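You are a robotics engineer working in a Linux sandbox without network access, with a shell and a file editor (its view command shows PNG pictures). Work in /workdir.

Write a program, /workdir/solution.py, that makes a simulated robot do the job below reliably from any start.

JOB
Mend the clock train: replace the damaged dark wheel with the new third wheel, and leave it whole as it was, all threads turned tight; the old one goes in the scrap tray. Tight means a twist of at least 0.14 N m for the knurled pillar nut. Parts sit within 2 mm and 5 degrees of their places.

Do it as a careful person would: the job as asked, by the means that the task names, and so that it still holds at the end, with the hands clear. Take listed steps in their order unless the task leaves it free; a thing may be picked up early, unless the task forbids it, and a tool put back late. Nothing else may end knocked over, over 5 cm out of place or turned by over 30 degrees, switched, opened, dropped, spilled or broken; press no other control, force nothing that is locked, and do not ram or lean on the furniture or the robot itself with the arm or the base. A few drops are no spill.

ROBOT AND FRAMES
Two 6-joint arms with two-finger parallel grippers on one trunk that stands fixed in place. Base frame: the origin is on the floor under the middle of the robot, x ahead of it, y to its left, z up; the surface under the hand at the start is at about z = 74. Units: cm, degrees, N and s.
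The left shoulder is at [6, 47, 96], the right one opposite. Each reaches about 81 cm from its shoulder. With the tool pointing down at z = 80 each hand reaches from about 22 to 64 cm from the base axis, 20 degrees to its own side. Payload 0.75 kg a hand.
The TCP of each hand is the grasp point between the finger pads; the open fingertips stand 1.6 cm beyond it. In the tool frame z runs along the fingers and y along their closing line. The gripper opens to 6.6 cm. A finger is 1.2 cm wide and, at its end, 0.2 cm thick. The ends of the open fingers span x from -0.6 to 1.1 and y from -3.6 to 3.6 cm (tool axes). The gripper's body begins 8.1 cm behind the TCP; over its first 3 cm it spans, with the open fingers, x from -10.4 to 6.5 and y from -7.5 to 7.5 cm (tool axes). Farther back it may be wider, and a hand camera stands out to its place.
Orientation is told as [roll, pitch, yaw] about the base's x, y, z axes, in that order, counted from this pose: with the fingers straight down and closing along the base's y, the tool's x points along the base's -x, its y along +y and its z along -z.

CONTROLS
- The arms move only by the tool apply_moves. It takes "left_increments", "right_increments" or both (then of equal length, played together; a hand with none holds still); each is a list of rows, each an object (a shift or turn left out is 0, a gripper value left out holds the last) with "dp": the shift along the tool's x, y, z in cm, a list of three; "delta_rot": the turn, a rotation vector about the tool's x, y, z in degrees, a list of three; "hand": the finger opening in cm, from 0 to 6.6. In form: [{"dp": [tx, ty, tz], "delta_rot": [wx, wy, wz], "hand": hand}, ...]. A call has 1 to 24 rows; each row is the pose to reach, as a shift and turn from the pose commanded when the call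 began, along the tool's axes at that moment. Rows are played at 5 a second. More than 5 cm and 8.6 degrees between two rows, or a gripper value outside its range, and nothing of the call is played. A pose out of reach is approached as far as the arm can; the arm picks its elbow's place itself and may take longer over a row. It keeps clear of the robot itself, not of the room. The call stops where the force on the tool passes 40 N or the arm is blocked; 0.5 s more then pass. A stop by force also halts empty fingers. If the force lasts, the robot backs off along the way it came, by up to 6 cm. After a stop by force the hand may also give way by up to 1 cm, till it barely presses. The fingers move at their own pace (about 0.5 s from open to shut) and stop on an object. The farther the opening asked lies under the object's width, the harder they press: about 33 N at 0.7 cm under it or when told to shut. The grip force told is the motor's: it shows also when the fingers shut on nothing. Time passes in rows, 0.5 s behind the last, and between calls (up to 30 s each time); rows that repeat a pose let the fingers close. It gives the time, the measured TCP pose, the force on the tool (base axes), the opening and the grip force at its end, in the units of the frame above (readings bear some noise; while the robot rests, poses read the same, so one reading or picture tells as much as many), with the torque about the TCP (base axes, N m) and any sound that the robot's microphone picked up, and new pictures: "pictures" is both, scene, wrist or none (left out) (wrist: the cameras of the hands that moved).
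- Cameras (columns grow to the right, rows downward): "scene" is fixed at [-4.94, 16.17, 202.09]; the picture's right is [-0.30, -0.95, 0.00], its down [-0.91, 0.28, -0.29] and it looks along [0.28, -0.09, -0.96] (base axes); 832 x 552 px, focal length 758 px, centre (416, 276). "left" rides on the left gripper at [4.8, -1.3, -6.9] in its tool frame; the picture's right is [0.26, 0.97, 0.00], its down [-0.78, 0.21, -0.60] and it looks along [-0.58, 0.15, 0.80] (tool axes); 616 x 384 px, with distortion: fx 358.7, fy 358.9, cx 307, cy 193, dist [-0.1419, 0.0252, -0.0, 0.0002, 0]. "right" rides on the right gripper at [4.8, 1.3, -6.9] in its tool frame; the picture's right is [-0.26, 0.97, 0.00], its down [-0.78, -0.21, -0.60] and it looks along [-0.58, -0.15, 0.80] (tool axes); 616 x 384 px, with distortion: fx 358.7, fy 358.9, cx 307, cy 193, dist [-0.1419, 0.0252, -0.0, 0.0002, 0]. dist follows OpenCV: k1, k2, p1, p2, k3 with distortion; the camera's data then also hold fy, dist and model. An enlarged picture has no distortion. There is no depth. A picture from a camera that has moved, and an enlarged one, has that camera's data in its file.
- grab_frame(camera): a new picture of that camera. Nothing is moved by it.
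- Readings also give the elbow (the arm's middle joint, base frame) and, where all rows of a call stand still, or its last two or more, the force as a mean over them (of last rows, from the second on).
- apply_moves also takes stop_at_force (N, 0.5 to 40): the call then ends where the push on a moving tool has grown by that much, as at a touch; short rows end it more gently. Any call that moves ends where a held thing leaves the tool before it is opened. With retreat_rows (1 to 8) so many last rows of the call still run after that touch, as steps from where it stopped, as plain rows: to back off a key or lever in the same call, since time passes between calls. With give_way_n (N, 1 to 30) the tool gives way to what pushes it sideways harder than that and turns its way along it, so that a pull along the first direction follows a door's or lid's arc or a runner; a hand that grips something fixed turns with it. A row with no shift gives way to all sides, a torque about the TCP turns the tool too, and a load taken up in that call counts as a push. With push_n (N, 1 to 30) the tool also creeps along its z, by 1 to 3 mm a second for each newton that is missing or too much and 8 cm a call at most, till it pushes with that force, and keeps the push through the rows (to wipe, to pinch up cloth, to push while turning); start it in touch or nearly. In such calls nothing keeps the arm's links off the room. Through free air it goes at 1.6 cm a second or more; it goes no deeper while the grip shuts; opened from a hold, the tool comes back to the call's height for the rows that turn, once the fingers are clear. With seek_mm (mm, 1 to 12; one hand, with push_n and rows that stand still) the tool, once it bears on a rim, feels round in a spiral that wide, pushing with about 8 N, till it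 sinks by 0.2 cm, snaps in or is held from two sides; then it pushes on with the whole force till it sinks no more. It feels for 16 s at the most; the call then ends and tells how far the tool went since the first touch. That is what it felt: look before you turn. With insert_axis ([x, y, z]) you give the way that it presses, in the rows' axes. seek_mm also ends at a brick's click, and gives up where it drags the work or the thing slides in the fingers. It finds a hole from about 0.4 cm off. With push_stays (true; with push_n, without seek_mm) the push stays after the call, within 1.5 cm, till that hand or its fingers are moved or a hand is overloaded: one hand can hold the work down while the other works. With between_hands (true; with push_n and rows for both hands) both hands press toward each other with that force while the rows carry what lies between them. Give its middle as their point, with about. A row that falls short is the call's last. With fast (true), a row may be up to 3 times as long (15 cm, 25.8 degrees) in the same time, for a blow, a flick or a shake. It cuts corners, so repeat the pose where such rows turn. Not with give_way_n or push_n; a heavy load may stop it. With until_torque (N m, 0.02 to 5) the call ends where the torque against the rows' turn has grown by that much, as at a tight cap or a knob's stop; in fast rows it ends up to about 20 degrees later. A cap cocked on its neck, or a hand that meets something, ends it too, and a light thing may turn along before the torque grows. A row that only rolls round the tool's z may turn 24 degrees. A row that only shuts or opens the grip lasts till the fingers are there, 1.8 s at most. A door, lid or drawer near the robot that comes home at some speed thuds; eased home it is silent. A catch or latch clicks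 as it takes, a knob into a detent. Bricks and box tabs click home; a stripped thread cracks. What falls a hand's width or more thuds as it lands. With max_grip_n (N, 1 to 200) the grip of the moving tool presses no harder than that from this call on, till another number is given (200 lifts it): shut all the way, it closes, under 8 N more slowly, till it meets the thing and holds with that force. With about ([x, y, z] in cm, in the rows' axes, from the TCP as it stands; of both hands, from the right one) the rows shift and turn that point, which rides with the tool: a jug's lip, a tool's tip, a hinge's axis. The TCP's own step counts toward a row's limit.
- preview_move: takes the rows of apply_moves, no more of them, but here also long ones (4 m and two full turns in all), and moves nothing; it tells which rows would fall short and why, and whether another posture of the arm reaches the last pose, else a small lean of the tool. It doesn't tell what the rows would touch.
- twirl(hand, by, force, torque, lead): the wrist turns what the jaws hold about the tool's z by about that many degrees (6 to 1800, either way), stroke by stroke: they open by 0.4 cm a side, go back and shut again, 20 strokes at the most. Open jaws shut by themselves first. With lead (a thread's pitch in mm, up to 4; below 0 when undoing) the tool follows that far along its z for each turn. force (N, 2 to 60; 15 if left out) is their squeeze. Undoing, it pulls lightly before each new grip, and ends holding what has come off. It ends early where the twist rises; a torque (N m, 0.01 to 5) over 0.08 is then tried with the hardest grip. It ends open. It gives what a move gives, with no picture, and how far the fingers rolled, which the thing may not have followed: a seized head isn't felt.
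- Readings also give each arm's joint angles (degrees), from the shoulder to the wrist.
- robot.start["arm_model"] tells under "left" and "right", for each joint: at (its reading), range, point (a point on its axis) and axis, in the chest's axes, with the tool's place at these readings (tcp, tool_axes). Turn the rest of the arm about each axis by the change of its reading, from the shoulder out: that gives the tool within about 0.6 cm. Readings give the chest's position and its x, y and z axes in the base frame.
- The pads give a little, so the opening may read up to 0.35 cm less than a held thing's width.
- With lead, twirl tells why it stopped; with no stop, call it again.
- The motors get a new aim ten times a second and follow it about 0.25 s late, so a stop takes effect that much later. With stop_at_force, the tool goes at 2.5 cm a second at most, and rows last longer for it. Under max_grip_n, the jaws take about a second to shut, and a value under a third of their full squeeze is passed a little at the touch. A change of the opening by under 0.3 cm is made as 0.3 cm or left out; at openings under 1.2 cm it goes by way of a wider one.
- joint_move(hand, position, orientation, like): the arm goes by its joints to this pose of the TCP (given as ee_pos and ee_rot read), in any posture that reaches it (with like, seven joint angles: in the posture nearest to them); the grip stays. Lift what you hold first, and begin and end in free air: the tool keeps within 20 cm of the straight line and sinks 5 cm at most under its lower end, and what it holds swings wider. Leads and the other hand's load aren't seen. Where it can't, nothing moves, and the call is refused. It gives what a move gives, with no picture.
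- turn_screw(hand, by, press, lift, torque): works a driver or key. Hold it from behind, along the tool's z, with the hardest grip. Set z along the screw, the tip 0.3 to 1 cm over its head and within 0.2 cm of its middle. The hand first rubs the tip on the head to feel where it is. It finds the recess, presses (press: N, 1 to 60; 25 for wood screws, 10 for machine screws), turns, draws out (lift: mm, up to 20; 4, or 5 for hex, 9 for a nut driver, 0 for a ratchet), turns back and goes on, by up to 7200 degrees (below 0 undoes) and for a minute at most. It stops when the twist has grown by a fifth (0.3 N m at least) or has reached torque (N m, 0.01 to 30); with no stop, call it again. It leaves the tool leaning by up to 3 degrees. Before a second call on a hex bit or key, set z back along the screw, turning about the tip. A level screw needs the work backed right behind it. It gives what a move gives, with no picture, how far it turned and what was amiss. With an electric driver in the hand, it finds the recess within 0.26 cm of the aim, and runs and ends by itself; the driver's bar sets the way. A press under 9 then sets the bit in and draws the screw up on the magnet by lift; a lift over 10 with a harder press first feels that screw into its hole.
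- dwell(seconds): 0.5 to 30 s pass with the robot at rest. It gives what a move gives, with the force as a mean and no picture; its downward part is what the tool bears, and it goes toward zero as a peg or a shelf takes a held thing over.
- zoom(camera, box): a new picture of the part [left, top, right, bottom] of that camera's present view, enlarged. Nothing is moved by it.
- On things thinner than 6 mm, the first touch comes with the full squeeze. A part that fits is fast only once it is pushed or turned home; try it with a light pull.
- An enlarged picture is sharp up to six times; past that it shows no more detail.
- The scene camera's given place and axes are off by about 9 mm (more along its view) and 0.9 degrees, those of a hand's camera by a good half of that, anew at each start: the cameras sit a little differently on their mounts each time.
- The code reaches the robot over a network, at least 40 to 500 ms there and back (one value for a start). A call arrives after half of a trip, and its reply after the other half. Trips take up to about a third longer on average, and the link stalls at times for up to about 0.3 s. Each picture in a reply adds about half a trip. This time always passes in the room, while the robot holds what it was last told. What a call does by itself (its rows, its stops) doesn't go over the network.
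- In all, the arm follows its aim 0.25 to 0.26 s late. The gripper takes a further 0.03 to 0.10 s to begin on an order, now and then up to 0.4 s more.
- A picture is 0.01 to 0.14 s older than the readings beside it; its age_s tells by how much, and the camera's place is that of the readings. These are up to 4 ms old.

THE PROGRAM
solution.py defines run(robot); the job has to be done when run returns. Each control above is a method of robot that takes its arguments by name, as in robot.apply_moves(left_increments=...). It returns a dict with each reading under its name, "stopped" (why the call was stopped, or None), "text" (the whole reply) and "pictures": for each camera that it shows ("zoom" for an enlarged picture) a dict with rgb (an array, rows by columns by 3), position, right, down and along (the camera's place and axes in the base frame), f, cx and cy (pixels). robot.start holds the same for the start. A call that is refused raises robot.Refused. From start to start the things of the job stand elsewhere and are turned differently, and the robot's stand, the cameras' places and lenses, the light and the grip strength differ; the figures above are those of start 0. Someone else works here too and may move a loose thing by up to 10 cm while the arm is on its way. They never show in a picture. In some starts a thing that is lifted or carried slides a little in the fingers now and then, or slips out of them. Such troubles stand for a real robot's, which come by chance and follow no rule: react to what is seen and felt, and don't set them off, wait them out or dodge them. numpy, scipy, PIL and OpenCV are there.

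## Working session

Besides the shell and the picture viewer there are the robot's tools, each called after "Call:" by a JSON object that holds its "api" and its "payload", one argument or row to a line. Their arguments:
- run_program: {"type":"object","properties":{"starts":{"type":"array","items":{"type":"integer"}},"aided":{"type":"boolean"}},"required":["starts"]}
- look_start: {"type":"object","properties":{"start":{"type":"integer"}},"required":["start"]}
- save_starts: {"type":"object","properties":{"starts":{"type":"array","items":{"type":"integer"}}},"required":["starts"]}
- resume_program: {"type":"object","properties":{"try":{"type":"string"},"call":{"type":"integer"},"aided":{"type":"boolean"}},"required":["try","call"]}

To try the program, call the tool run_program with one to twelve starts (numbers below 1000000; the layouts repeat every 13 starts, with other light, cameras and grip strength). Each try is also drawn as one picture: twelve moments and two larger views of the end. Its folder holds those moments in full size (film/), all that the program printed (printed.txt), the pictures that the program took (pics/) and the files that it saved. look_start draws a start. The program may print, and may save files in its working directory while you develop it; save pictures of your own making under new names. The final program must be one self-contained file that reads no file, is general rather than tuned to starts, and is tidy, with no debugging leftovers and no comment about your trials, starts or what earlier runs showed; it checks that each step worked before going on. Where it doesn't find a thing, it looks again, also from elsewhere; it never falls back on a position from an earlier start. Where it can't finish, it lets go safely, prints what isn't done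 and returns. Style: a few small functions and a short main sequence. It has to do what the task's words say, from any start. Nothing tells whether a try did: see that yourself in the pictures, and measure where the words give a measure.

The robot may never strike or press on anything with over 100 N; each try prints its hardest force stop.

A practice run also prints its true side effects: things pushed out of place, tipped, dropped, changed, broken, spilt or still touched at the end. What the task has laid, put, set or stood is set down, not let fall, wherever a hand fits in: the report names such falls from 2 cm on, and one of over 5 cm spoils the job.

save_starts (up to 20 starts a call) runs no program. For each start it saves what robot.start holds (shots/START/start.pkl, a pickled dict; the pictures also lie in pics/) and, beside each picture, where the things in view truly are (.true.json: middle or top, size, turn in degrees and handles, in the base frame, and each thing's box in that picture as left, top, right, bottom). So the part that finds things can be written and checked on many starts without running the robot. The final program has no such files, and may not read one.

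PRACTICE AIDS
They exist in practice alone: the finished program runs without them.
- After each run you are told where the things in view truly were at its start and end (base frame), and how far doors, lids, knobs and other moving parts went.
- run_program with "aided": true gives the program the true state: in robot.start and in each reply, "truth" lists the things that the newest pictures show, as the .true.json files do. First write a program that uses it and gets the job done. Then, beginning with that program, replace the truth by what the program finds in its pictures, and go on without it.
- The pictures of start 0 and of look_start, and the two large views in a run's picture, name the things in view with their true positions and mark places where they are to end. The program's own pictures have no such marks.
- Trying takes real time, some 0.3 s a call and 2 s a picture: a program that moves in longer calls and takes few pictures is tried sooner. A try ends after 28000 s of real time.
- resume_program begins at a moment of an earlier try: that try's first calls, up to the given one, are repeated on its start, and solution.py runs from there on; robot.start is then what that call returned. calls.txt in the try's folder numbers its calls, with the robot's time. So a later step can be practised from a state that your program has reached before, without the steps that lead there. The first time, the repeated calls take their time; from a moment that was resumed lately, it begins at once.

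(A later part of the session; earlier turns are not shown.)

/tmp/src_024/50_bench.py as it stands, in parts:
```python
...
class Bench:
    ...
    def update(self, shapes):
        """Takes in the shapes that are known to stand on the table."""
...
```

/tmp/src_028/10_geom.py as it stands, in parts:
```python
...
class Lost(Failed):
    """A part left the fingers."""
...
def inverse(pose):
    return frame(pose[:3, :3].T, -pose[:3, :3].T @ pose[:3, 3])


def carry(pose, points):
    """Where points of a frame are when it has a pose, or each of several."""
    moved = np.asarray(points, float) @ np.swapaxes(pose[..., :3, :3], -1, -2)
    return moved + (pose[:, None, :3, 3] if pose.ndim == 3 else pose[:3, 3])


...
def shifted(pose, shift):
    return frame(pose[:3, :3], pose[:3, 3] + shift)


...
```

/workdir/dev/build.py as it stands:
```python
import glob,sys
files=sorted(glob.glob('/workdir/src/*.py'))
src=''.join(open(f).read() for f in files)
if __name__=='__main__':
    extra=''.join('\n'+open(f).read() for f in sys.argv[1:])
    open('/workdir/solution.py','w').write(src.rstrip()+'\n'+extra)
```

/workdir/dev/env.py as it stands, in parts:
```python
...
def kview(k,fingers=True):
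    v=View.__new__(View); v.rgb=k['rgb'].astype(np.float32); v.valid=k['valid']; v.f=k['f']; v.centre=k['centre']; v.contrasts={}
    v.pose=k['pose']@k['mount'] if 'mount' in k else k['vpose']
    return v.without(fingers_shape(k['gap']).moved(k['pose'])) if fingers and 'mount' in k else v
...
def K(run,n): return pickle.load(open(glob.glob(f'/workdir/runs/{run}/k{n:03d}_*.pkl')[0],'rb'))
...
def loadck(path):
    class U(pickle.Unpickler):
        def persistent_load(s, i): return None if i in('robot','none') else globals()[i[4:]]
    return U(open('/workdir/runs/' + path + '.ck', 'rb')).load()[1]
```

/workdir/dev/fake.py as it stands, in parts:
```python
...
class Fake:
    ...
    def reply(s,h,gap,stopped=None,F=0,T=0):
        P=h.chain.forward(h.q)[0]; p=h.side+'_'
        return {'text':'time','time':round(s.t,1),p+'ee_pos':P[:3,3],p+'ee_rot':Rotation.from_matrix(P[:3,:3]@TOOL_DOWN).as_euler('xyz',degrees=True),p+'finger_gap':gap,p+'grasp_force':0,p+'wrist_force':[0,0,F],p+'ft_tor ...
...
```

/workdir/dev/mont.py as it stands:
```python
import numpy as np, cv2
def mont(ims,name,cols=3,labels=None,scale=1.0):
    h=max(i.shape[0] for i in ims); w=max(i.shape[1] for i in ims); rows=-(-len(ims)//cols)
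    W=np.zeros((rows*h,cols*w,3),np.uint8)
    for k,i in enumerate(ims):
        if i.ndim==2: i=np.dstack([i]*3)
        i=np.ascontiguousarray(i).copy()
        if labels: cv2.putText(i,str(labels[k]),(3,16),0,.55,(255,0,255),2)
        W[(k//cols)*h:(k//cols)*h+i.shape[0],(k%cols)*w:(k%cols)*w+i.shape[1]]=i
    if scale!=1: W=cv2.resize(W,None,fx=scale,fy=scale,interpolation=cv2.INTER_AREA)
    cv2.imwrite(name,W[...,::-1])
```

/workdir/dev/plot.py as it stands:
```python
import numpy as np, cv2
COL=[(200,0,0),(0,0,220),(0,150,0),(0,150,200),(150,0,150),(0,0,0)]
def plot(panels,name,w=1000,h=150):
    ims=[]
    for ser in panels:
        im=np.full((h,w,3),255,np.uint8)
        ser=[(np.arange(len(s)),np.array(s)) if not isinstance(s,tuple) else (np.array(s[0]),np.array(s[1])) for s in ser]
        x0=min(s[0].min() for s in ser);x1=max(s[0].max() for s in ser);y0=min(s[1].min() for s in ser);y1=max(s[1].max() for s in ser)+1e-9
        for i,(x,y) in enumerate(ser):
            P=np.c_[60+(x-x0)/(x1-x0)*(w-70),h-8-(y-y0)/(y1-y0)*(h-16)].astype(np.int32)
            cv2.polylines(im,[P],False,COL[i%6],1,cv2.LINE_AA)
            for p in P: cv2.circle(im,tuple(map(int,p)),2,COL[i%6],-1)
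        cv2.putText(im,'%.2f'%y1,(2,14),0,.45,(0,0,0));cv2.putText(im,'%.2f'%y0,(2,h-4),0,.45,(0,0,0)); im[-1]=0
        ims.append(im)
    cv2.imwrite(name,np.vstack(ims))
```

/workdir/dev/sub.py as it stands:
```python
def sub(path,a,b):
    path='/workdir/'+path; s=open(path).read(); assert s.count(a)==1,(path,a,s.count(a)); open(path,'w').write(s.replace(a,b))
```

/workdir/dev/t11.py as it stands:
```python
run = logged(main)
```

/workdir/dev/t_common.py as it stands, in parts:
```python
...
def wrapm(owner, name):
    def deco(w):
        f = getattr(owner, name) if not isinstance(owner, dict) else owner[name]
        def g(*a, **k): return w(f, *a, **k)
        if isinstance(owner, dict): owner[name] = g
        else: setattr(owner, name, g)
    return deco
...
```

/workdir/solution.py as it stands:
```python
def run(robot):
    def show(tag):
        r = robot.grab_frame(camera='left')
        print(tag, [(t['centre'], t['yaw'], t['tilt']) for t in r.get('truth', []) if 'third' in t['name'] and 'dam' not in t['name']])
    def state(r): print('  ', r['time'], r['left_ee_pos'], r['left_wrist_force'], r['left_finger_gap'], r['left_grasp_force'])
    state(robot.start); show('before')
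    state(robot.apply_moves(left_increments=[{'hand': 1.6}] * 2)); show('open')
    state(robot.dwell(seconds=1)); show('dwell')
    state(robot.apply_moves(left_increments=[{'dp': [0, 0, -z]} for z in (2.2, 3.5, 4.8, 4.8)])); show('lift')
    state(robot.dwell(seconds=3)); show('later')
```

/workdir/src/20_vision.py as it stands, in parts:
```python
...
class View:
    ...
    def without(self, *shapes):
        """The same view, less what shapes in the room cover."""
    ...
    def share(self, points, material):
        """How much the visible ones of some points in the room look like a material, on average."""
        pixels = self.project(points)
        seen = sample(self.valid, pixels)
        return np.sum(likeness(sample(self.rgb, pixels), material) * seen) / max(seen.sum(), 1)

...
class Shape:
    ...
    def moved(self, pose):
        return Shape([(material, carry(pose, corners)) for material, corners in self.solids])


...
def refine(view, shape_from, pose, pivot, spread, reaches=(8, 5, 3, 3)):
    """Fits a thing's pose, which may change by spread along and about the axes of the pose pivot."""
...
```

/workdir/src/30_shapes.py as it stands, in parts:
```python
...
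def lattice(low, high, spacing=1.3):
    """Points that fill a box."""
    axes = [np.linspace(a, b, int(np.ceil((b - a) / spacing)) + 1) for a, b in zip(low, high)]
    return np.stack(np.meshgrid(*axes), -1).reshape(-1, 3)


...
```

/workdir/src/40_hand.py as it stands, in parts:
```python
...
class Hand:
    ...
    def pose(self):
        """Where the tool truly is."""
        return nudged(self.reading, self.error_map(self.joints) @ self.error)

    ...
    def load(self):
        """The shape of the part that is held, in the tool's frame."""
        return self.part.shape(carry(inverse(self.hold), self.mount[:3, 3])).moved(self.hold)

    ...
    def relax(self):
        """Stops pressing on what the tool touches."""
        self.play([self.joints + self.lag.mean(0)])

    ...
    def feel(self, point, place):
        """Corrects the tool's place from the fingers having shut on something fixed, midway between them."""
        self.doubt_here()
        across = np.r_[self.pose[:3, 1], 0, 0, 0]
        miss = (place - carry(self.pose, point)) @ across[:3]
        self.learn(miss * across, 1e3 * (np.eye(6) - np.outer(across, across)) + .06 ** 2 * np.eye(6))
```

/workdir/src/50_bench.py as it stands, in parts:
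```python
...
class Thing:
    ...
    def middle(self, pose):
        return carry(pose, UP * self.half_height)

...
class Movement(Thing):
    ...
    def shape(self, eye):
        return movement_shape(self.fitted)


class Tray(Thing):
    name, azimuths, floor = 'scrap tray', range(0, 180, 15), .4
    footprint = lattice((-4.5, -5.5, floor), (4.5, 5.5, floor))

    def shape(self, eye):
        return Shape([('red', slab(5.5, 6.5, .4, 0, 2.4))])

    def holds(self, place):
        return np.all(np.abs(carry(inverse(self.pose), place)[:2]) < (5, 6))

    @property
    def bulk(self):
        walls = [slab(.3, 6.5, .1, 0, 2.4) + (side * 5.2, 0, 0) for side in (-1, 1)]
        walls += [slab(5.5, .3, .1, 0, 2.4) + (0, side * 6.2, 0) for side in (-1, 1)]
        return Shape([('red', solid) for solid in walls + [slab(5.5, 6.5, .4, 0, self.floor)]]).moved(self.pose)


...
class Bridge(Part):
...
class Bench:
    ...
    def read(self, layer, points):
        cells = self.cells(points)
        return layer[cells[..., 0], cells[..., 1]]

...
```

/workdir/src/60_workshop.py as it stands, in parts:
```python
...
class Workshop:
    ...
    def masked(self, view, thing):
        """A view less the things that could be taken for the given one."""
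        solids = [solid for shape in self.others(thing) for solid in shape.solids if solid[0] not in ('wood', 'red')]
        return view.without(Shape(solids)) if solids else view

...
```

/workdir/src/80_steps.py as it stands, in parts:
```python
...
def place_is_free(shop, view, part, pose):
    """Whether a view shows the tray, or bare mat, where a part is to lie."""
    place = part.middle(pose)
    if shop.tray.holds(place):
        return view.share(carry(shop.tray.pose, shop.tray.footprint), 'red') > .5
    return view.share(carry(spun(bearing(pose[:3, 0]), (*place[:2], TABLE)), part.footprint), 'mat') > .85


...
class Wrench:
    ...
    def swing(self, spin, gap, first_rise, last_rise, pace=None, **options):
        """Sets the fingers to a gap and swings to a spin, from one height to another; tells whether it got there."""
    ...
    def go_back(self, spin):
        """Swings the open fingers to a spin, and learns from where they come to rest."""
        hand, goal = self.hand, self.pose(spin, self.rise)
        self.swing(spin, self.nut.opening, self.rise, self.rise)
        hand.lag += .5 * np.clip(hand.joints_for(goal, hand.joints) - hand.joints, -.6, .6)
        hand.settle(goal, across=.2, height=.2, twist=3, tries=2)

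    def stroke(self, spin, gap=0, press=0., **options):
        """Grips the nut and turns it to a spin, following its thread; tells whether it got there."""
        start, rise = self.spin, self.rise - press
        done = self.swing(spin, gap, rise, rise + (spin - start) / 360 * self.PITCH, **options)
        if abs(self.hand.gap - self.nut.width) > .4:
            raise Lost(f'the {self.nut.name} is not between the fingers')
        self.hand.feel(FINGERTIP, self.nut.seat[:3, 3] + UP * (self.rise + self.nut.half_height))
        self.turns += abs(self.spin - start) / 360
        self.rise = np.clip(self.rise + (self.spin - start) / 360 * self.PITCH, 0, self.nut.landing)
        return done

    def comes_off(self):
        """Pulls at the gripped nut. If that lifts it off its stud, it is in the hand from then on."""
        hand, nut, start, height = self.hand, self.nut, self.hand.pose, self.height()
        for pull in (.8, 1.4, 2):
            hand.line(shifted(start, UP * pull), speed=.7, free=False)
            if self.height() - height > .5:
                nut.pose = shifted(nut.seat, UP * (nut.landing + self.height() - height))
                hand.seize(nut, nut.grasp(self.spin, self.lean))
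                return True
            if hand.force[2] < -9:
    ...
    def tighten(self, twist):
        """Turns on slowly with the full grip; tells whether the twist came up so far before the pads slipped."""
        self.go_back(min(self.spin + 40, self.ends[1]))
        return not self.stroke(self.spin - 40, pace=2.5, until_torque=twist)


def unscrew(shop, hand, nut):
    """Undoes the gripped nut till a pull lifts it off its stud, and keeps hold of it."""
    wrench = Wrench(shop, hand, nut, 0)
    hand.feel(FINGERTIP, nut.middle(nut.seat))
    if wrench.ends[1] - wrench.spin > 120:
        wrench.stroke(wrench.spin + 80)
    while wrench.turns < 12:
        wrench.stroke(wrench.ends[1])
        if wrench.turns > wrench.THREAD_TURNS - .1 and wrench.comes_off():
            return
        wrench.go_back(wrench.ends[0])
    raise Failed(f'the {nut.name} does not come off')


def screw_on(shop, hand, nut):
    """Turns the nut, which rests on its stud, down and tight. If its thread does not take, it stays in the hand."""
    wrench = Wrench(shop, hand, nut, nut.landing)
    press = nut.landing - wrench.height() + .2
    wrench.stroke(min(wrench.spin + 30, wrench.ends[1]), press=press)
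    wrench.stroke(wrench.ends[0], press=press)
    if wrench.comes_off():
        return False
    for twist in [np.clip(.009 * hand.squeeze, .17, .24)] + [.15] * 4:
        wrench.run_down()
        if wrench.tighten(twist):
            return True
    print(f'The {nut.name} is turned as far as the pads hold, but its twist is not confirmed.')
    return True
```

```bash
cd /workdir && cat > /tmp/a.py <<'E'
exec(open('/workdir/dev/env.py').read())
for d in sorted(glob.glob('/workdir/runs/02[48]_start*/take_out3.ck')):
    r=d.split('/')[-2]; w=loadck(r+'/take_out3'); o=[]
    for f in sorted(glob.glob(f'/workdir/runs/{r}/k*_look.pkl')):
        k=pickle.load(open(f,'rb'))
        if k['part']=='damaged wheel' and w.tray.holds(carry(k['pose']@k['hold'],UP*3.3)) and not o:
            v=kview(k); P=k['pose']@k['hold']; v=v.without(w.parts[4].shape(carry(inverse(P),v.pose[:3,3])).moved(P))
            v=w.masked(v,w.tray)
            for dd in ((0,0,0),(2.5,0,0),(0,-2.5,0)):
                fit=refine(v,w.tray.shape,shifted(w.tray.pose,np.array(dd)),w.tray.pose,[.8,.8,.6,1,1,4],(25,12,8,5,3,3))
                o.append('%s %.2f/%d'%((fit.pose-w.tray.pose)[:2,3].round(1),fit.support,fit.count))
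    print(r,*o)
E
python3 /tmp/a.py
```

```text
024_start13 [-0.  -0.1] 0.96/128 [ 2.1 -0.1] 0.56/82 [ 0.1 -2.5] 0.27/35
024_start14 [ 0.  -0.1] 1.00/86 [ 1.6 -0.1] 0.99/85 [ 0.  -2.5] 0.00/0
024_start15 [-0.  0.] 0.91/115 [2.4 0.1] 0.01/1 [-0.2 -2.4] 0.00/0
024_start16 [-0.2  0.1] 0.94/94 [2.4 0.1] 0.01/0 [-0.1 -2.4] 0.00/0
024_start19 [ 0. -0.] 1.00/89 [1.8 0. ] 0.61/83 [ 0.  -2.5] 0.00/0
024_start20 [0. 0.] 0.92/135 [2.5 0. ] 0.00/0 [ 0.  -2.5] 0.00/0
024_start21 [ 0. -0.] 0.93/135 [2.5 0. ] 0.00/0 [-0.1 -2.6] 0.00/0
024_start22 [0.  0.1] 0.94/93 [2.5 0. ] 0.00/0 [ 0.  -2.5] 0.00/0
024_start23 [0.1 0.1] 0.90/106 [2.5 0. ] 0.00/0 [ 0.  -2.5] 0.00/0
024_start25 [0. 0.] 1.00/88 [1.7 0. ] 0.53/80 [ 0.  -2.5] 0.00/0
028_start14 [ 0.  -0.1] 1.00/86 [ 1.8 -0.1] 0.98/85 [-0.  -2.5] 0.00/0
028_start15 [-0.1  0.1] 0.93/126 [2.5 0. ] 0.00/0 [ 0.  -2.5] 0.00/0
028_start16 [-0.1  0.1] 0.90/99 [2.5 0. ] 0.00/0 [ 0.  -2.5] 0.00/0
028_start17 [ 0.1 -0. ] 0.99/96 [2.5 0. ] 0.00/0 [ 0.  -1.6] 0.47/78
028_start18 [ 0.1 -0. ] 0.92/114 [2.1 0. ] 0.48/63 [ 0.1 -2.5] 0.32/35
028_start20 [0.  0.1] 0.94/116 [2.4 0.1] 0.00/0 [ 0.  -2.5] 0.00/0
028_start21 [-0. -0.] 0.93/137 [ 2.5 -0. ] 0.00/0 [ 0.  -2.5] 0.00/0
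028_start22 [0.  0.1] 0.96/94 [2.5 0. ] 0.00/0 [ 0.  -2.5] 0.00/0
028_start23 [0.1 0.1] 0.92/101 [2.5 0. ] 0.00/0 [-0.  -2.5] 0.00/0
028_start24 [ 0.3 -0.1] 0.96/77 [ 2.1 -0. ] 0.62/65 [-0.  -2.5] 0.00/0
028_start29 [-0.   0.1] 0.91/99 [2.5 0. ] 0.00/0 [ 0.  -2.5] 0.00/0
```

```bash
cd /workdir && cat > /tmp/e.py <<'E'
exec(open('dev/sub.py').read())
sub('src/80_steps.py',"""        return view.share(carry(shop.tray.pose, shop.tray.footprint), 'red') > .5
""","""        return refine(shop.masked(view, tray), tray.shape, tray.pose, tray.pose, [.3] * 3 + [1] * 3).support > .75
""")
sub('src/80_steps.py',"""    place = part.middle(pose)
    if shop.tray.holds(place):""","""    place, tray = part.middle(pose), shop.tray
    if tray.holds(place):""")
sub('src/50_bench.py',"""    footprint = lattice((-4.5, -5.5, floor), (4.5, 5.5, floor))
""","")
sub('src/80_steps.py','''        """Grips the nut and turns it to a spin, following its thread; tells whether it got there."""
        start, rise = self.spin, self.rise - press
        done = self.swing(spin, gap, rise, rise + (spin - start) / 360 * self.PITCH, **options)
        if abs(self.hand.gap - self.nut.width) > .4:
            raise Lost(f'the {self.nut.name} is not between the fingers')
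        self.hand.feel(FINGERTIP, self.nut.seat[:3, 3] + UP * (self.rise + self.nut.half_height))
        self.turns += abs(self.spin - start) / 360
        self.rise = np.clip(self.rise + (self.spin - start) / 360 * self.PITCH, 0, self.nut.landing)
        return done
''','''        """Grips the nut and turns it to a spin, following its thread; tells whether it got there.

        The pads may roll off a nut that resists. They then open round it again.
        """
        start, rise = self.spin, self.rise - press
        done = self.swing(spin, gap, rise, rise + (spin - start) / 360 * self.PITCH, **options)
        self.turns += abs(self.spin - start) / 360
        self.rise = np.clip(self.rise + (self.spin - start) / 360 * self.PITCH, 0, self.nut.landing)
        if self.grips():
            self.hand.feel(FINGERTIP, self.nut.seat[:3, 3] + UP * (self.rise + self.nut.half_height))
        elif done:
            raise Lost(f'the {self.nut.name} is not between the fingers')
        else:
            self.go_back(start)
        return done

    def grips(self):
        return abs(self.hand.gap - self.nut.width) < .4
''')
sub('src/80_steps.py',"return not self.stroke(self.spin - 40, pace=2.5, until_torque=twist)","return not self.stroke(self.spin - 40, pace=2.5, until_torque=twist) and self.grips()")
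sub('src/80_steps.py',"if wrench.turns > wrench.THREAD_TURNS - .1 and wrench.comes_off():","if wrench.turns > wrench.THREAD_TURNS - .1 and wrench.grips() and wrench.comes_off():")
sub('src/80_steps.py',"""    if wrench.comes_off():
        return False
""","""    if wrench.grips() and wrench.comes_off():
        return False
""")
E
python3 /tmp/e.py; cat >> dev/t_common.py <<'E'
PLAYS = []
@wrapm(Hand, 'play')
def _(f, h, aims, *a, **k):
    import sys
    names = []; fr = sys._getframe()
    while fr:
        if fr.f_code.co_name not in ('g', '_', 'play', 'follow'): names.append(fr.f_code.co_name)
        fr = fr.f_back
    rec = dict(side=h.side, t=h.robot.last['time'], aim0=h.aim, q0=h.joints, aims=np.array(aims), lag=h.lag.copy(), p0=h.pose, F0=h.force, part=h.part and h.part.name, gap=a[0] if a else k.get('gap'), opts=list(k), who=names[:3], hold=h.hold)
    try: return f(h, aims, *a, **k)
    finally:
        rec.update(aim1=h.aim, q1=h.joints, p1=h.pose, F1=h.force, T1=h.torque, stopped=h.reply.get('stopped'), t1=h.robot.last['time'])
        with open('plays.pkl', 'ab') as out: pickle.dump(rec, out)
E
grep -n "plays\|chdir" dev/fake.py | head; time python3 dev/fake.py t11 5 2>&1 | tail -3;  python3 dev/fake.py 2>&1 | tail -14
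```

```text
6:    os.chdir('/tmp'); exec(open('/workdir/dev/t_common.py').read()+open('/workdir/dev/'+DEV[0]+'.py').read()); keep=lambda *a,**k:0; checkpoint=lambda *a:None; Count0=Count; Count=lambda r:r.w.robot
CRASH

5 sim 235 calls 95 cpu 7 l82 r87 r21 r24
Traceback (most recent call last):
  File "sol", line 1519, in bring
  File "sol", line 1505, in lay
  File "sol", line 1495, in place_is_free
  File "sol", line 1196, in masked
AttributeError: 'V' object has no attribute 'without'
11 sim 243 calls 96 cpu 8 l82 r87 l27 l25
Traceback (most recent call last):
  File "sol", line 1519, in bring
  File "sol", line 1505, in lay
  File "sol", line 1495, in place_is_free
  File "sol", line 1196, in masked
AttributeError: 'V' object has no attribute 'without'
12 sim 238 calls 95 cpu 8 l82 r86 l27 l22
real	0m7.874s
user	0m7.895s
sys	0m0.100s
```

```bash
cd /workdir && cat dev/fake.py | cut -c1-260
```

```text
"""Offline run of the whole program on a kinematic fake robot (no pictures)."""
exec(open('/workdir/dev/env.py').read())
import traceback,os
DEV=[a for a in sys.argv[1:] if not a.isdigit()]; sys.argv=[a for a in sys.argv if a not in DEV]
if DEV:
    os.chdir('/tmp'); exec(open('/workdir/dev/t_common.py').read()+open('/workdir/dev/'+DEV[0]+'.py').read()); keep=lambda *a,**k:0; checkpoint=lambda *a:None; Count0=Count; Count=lambda r:r.w.robot
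class Fake:
    class Refused(Exception): pass
    def __init__(s): s.t=0; s.n=0; s.start={'time':0}
    def grab_frame(s,camera): return {'text':'time'}
    def reply(s,h,gap,stopped=None,F=0,T=0):
        P=h.chain.forward(h.q)[0]; p=h.side+'_'
        return {'text':'time','time':round(s.t,1),p+'ee_pos':P[:3,3],p+'ee_rot':Rotation.from_matrix(P[:3,:3]@TOOL_DOWN).as_euler('xyz',degrees=True),p+'finger_gap':gap,p+'grasp_force':0,p+'wrist_force':[0,0,F],p+'ft_torque':[0,0,T],p+'joint angles':np.insert(
    def joint_move(s,hand,position,orientation,like):
        h=[h for h in s.w.hands if h.side==hand][0]; s.t+=1; s.n+=1; T=h.torque[2]
        h.q=h.chain.solve(frame(Rotation.from_euler('xyz',orientation,degrees=True).as_matrix()@TOOL_DOWN,position),h.joints); return s.reply(h,h.gap)
    def apply_moves(s,left_increments=None,right_increments=None,fast=False,until_torque=None,push_n=None,seek_mm=None,insert_axis=None):
        if seek_mm:
            h=s.w.busy; P=h.pose@h.hold; h.q=h.joints_for(shifted(h.pose,h.part.seat[:3,3]+UP*.6-P[:3,3]),h.joints); s.t+=10; h.part.u=6.1
            return s.reply(h,h.gap,'sank')
        rows=left_increments or right_increments; h=[h for h in s.w.hands if h.side==('left' if left_increments else 'right')][0]
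        A=h.chain.forward(h.aim)[0]; q=h.aim; s.t+=.2*len(rows)+.7; s.n+=1; prev=np.eye(4); y0=yaw_of(h.pose); dy=0
        for r in rows:
            S=frame(turn(r['delta_rot']),r['dp']); d=difference(S,prev); prev=S
            assert np.linalg.norm(d[:3])<(15 if fast else 5) and np.linalg.norm(d[3:])<(25.8 if fast else 8.6),d
            q=h.chain.solve(A@S,q); assert q is not None
            y1=yaw_of(h.pose_at(q)); dy+=wrap(y1-y0); y0=y1
        h.q=q; gap=rows[-1].get('hand',h.gap); tip=carry(h.pose_at(q),FINGERTIP); T=0; stop=None
        if 'hand' in rows[-1]:
            near=min(s.w.parts,key=lambda p:np.linalg.norm(p.middle(p.pose)-tip)+9*(p.name=='new wheel' and s.w.parts[4].fitted)) if s.w.parts else None
            nuts=[p for p in s.w.parts[:2] if np.linalg.norm(p.middle(p.seat)-tip)<2]
            if nuts and nuts[0].fitted or nuts and h.part is None: near=nuts[0]
            gap=max(gap,near.width-.07) if near else gap
            if nuts and gap<2.2:
                n=nuts[0]; n.u=min(max(getattr(n,'u',0)+dy/360,0),6.1)
                if n.u==0 and dy<0: T=.31; stop='torque' if until_torque else None
        elif h.part is None and 2<gap<2.2:
            n=[p for p in s.w.parts[:2] if np.linalg.norm(p.middle(p.seat)-tip)<3]
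            if n and n[0].u<6.1: h.q=h.joints
        F=0
        if h.part and h.part.name!='x':
            P=h.pose_at(q)@h.hold; low=carry(P,h.part.feet)[:,2].min()
            if low<74.0: F=6
            if isinstance(h.part,Nut) and not h.part.fitted and np.linalg.norm((P-h.part.seat)[:2,3])<1:
                top=1.0 if np.linalg.norm((P-h.part.seat)[:2,3])>.1 else .65; r=P[2,3]-h.part.seat[2,3]
                if r<top: F=6; h.q=h.joints_for(shifted(h.pose_at(q),UP*(top-r)),q)
        return s.reply(h,gap,stop,F,T)
Hand.picture=lambda h: type('V',(),dict(share=lambda *a:1))(); Hand.sight=lambda *a:True; Hand.gauge=lambda *a:True; Hand.unhidden=lambda h,v:v; Hand.note_lag=lambda *a:None
Workshop.spot=lambda w,v,t,p,r:t.pose; Workshop.review=lambda w,t:w.park(); Workshop.survey=lambda w:None
def load(s):
    r=('014' if s==2 else '015')+f'_start{s}'; w,new=loadck(r+'/found'); m=w.movement
    w.bench=Bench(kv(K(r,6 if s==9 else 5)),m.pose); w.parts=[]
    w.tray.pose=spun(bearing(w.tray.pose[:3,0]),(*w.tray.pose[:2,3],74))
    def search(w,t): return w.grounded(t,new.pose,UP)
    Workshop.search=search; f=Fake(); f.w=w; w.robot=Count0(f) if DEV else f
    for h in w.hands: h.robot=w.robot; h.lag*=0; h.aim=h.q=h.joints; h.home=tool_pose(h.chain.shoulder+(38,0,13),0,0)
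    return w,f
W=Workshop; P0=persist
def persist(w,step,p):
    t=f.t; P0(w,step,p); out.append(f'{w.busy.side[0] if w.busy else "-"}{f.t-t:.0f}')
for s in [int(a) for a in sys.argv[1:]] or range(13):
    Workshop=W; w,f=load(s); Workshop=lambda r:w; out=[]; t=time.time()
    try: run(f)
    except Exception: traceback.print_exc(limit=-4)
    print(s,'sim %.0f calls %d cpu %.0f'%(f.t,f.n,time.time()-t),*out,flush=True)
```

```bash
cd /workdir && sed -i "s/^Workshop.spot=lambda w,v,t,p,r:t.pose;/place_is_free=lambda *a:True; Workshop.spot=lambda w,v,t,p,r:t.pose;/" dev/fake.py && python3 dev/fake.py t11 5 2>&1 | tail -3; (python3 dev/fake.py 0 1 2 3 4 5 6 > /tmp/f1 2>&1 & python3 dev/fake.py 7 8 9 10 11 12 > /tmp/f2 2>&1; wait); cat /tmp/f1 /tmp/f2 | cut -c1-150; cat > /tmp/a.py <<'E'
exec(open('/workdir/dev/env.py').read())
for r,n in (('028_start17',21),('028_start14',21),('028_start14',20)):
    w=loadck(r+'/take_out3'); k=K(r,n); v=kview(k); print(k['part'],place_is_free(w,v,w.parts[4],shifted(w.parts[4].rests[0],w.tray.pose[:3,3])))
E
python3 /tmp/a.py
```

```text
5 sim 565 calls 246 cpu 14 l82 r87 r21 r24 -34 l28 l28 r38 r104 l110
0 sim 599 calls 259 cpu 15 l83 r87 l27 l22 -36 l55 l29 l32 r109 l110
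1 sim 587 calls 249 cpu 13 l82 r86 l27 r32 -33 r30 r32 l37 r110 l109
2 sim 710 calls 344 cpu 11 r146 r81 r21 r22 -31 r71 r29 r32 r104 r169
3 sim 641 calls 304 cpu 9 r131 r81 r22 r22 -30 r30 r29 r32 r104 r157
4 sim 567 calls 245 cpu 12 l80 r86 l26 l22 -37 l28 l29 l32 r109 l109
5 sim 565 calls 246 cpu 12 l82 r87 r21 r24 -34 l28 l28 r38 r104 l110
6 sim 587 calls 249 cpu 13 l82 r87 l27 r32 -33 r30 r32 l37 r109 l110
7 sim 650 calls 292 cpu 12 r121 r81 r22 r25 -35 r36 r38 r32 r104 r153
8 sim 657 calls 300 cpu 11 r122 r81 r22 r25 -31 r59 r31 r32 r103 r147
9 sim 636 calls 283 cpu 12 r122 r81 r21 r25 -35 r38 r31 r32 r104 r143
10 sim 671 calls 319 cpu 11 r131 r81 r21 r22 -30 r60 r29 r32 r104 r157
11 sim 579 calls 248 cpu 12 l82 r87 l27 l25 -35 l33 l30 l31 r110 l110
12 sim 589 calls 258 cpu 12 l82 r86 l27 l22 -35 l48 l30 l31 r110 l109
damaged wheel TrueTraceback (most recent call last):
  File "/tmp/a.py", line 3, in <module>
    w=loadck(r+'/take_out3'); k=K(r,n); v=kview(k); print(k['part'],place_is_free(w,v,w.parts[4],shifted(w.parts[4].rests[0],w.tray.pose[:3,3])))
                                                          ~^^^^^^^^
KeyError: 'part'
```

```bash
cd /workdir
python3 dev/build.py dev/t_common.py dev/t11.py
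```

```text
(no output)
```

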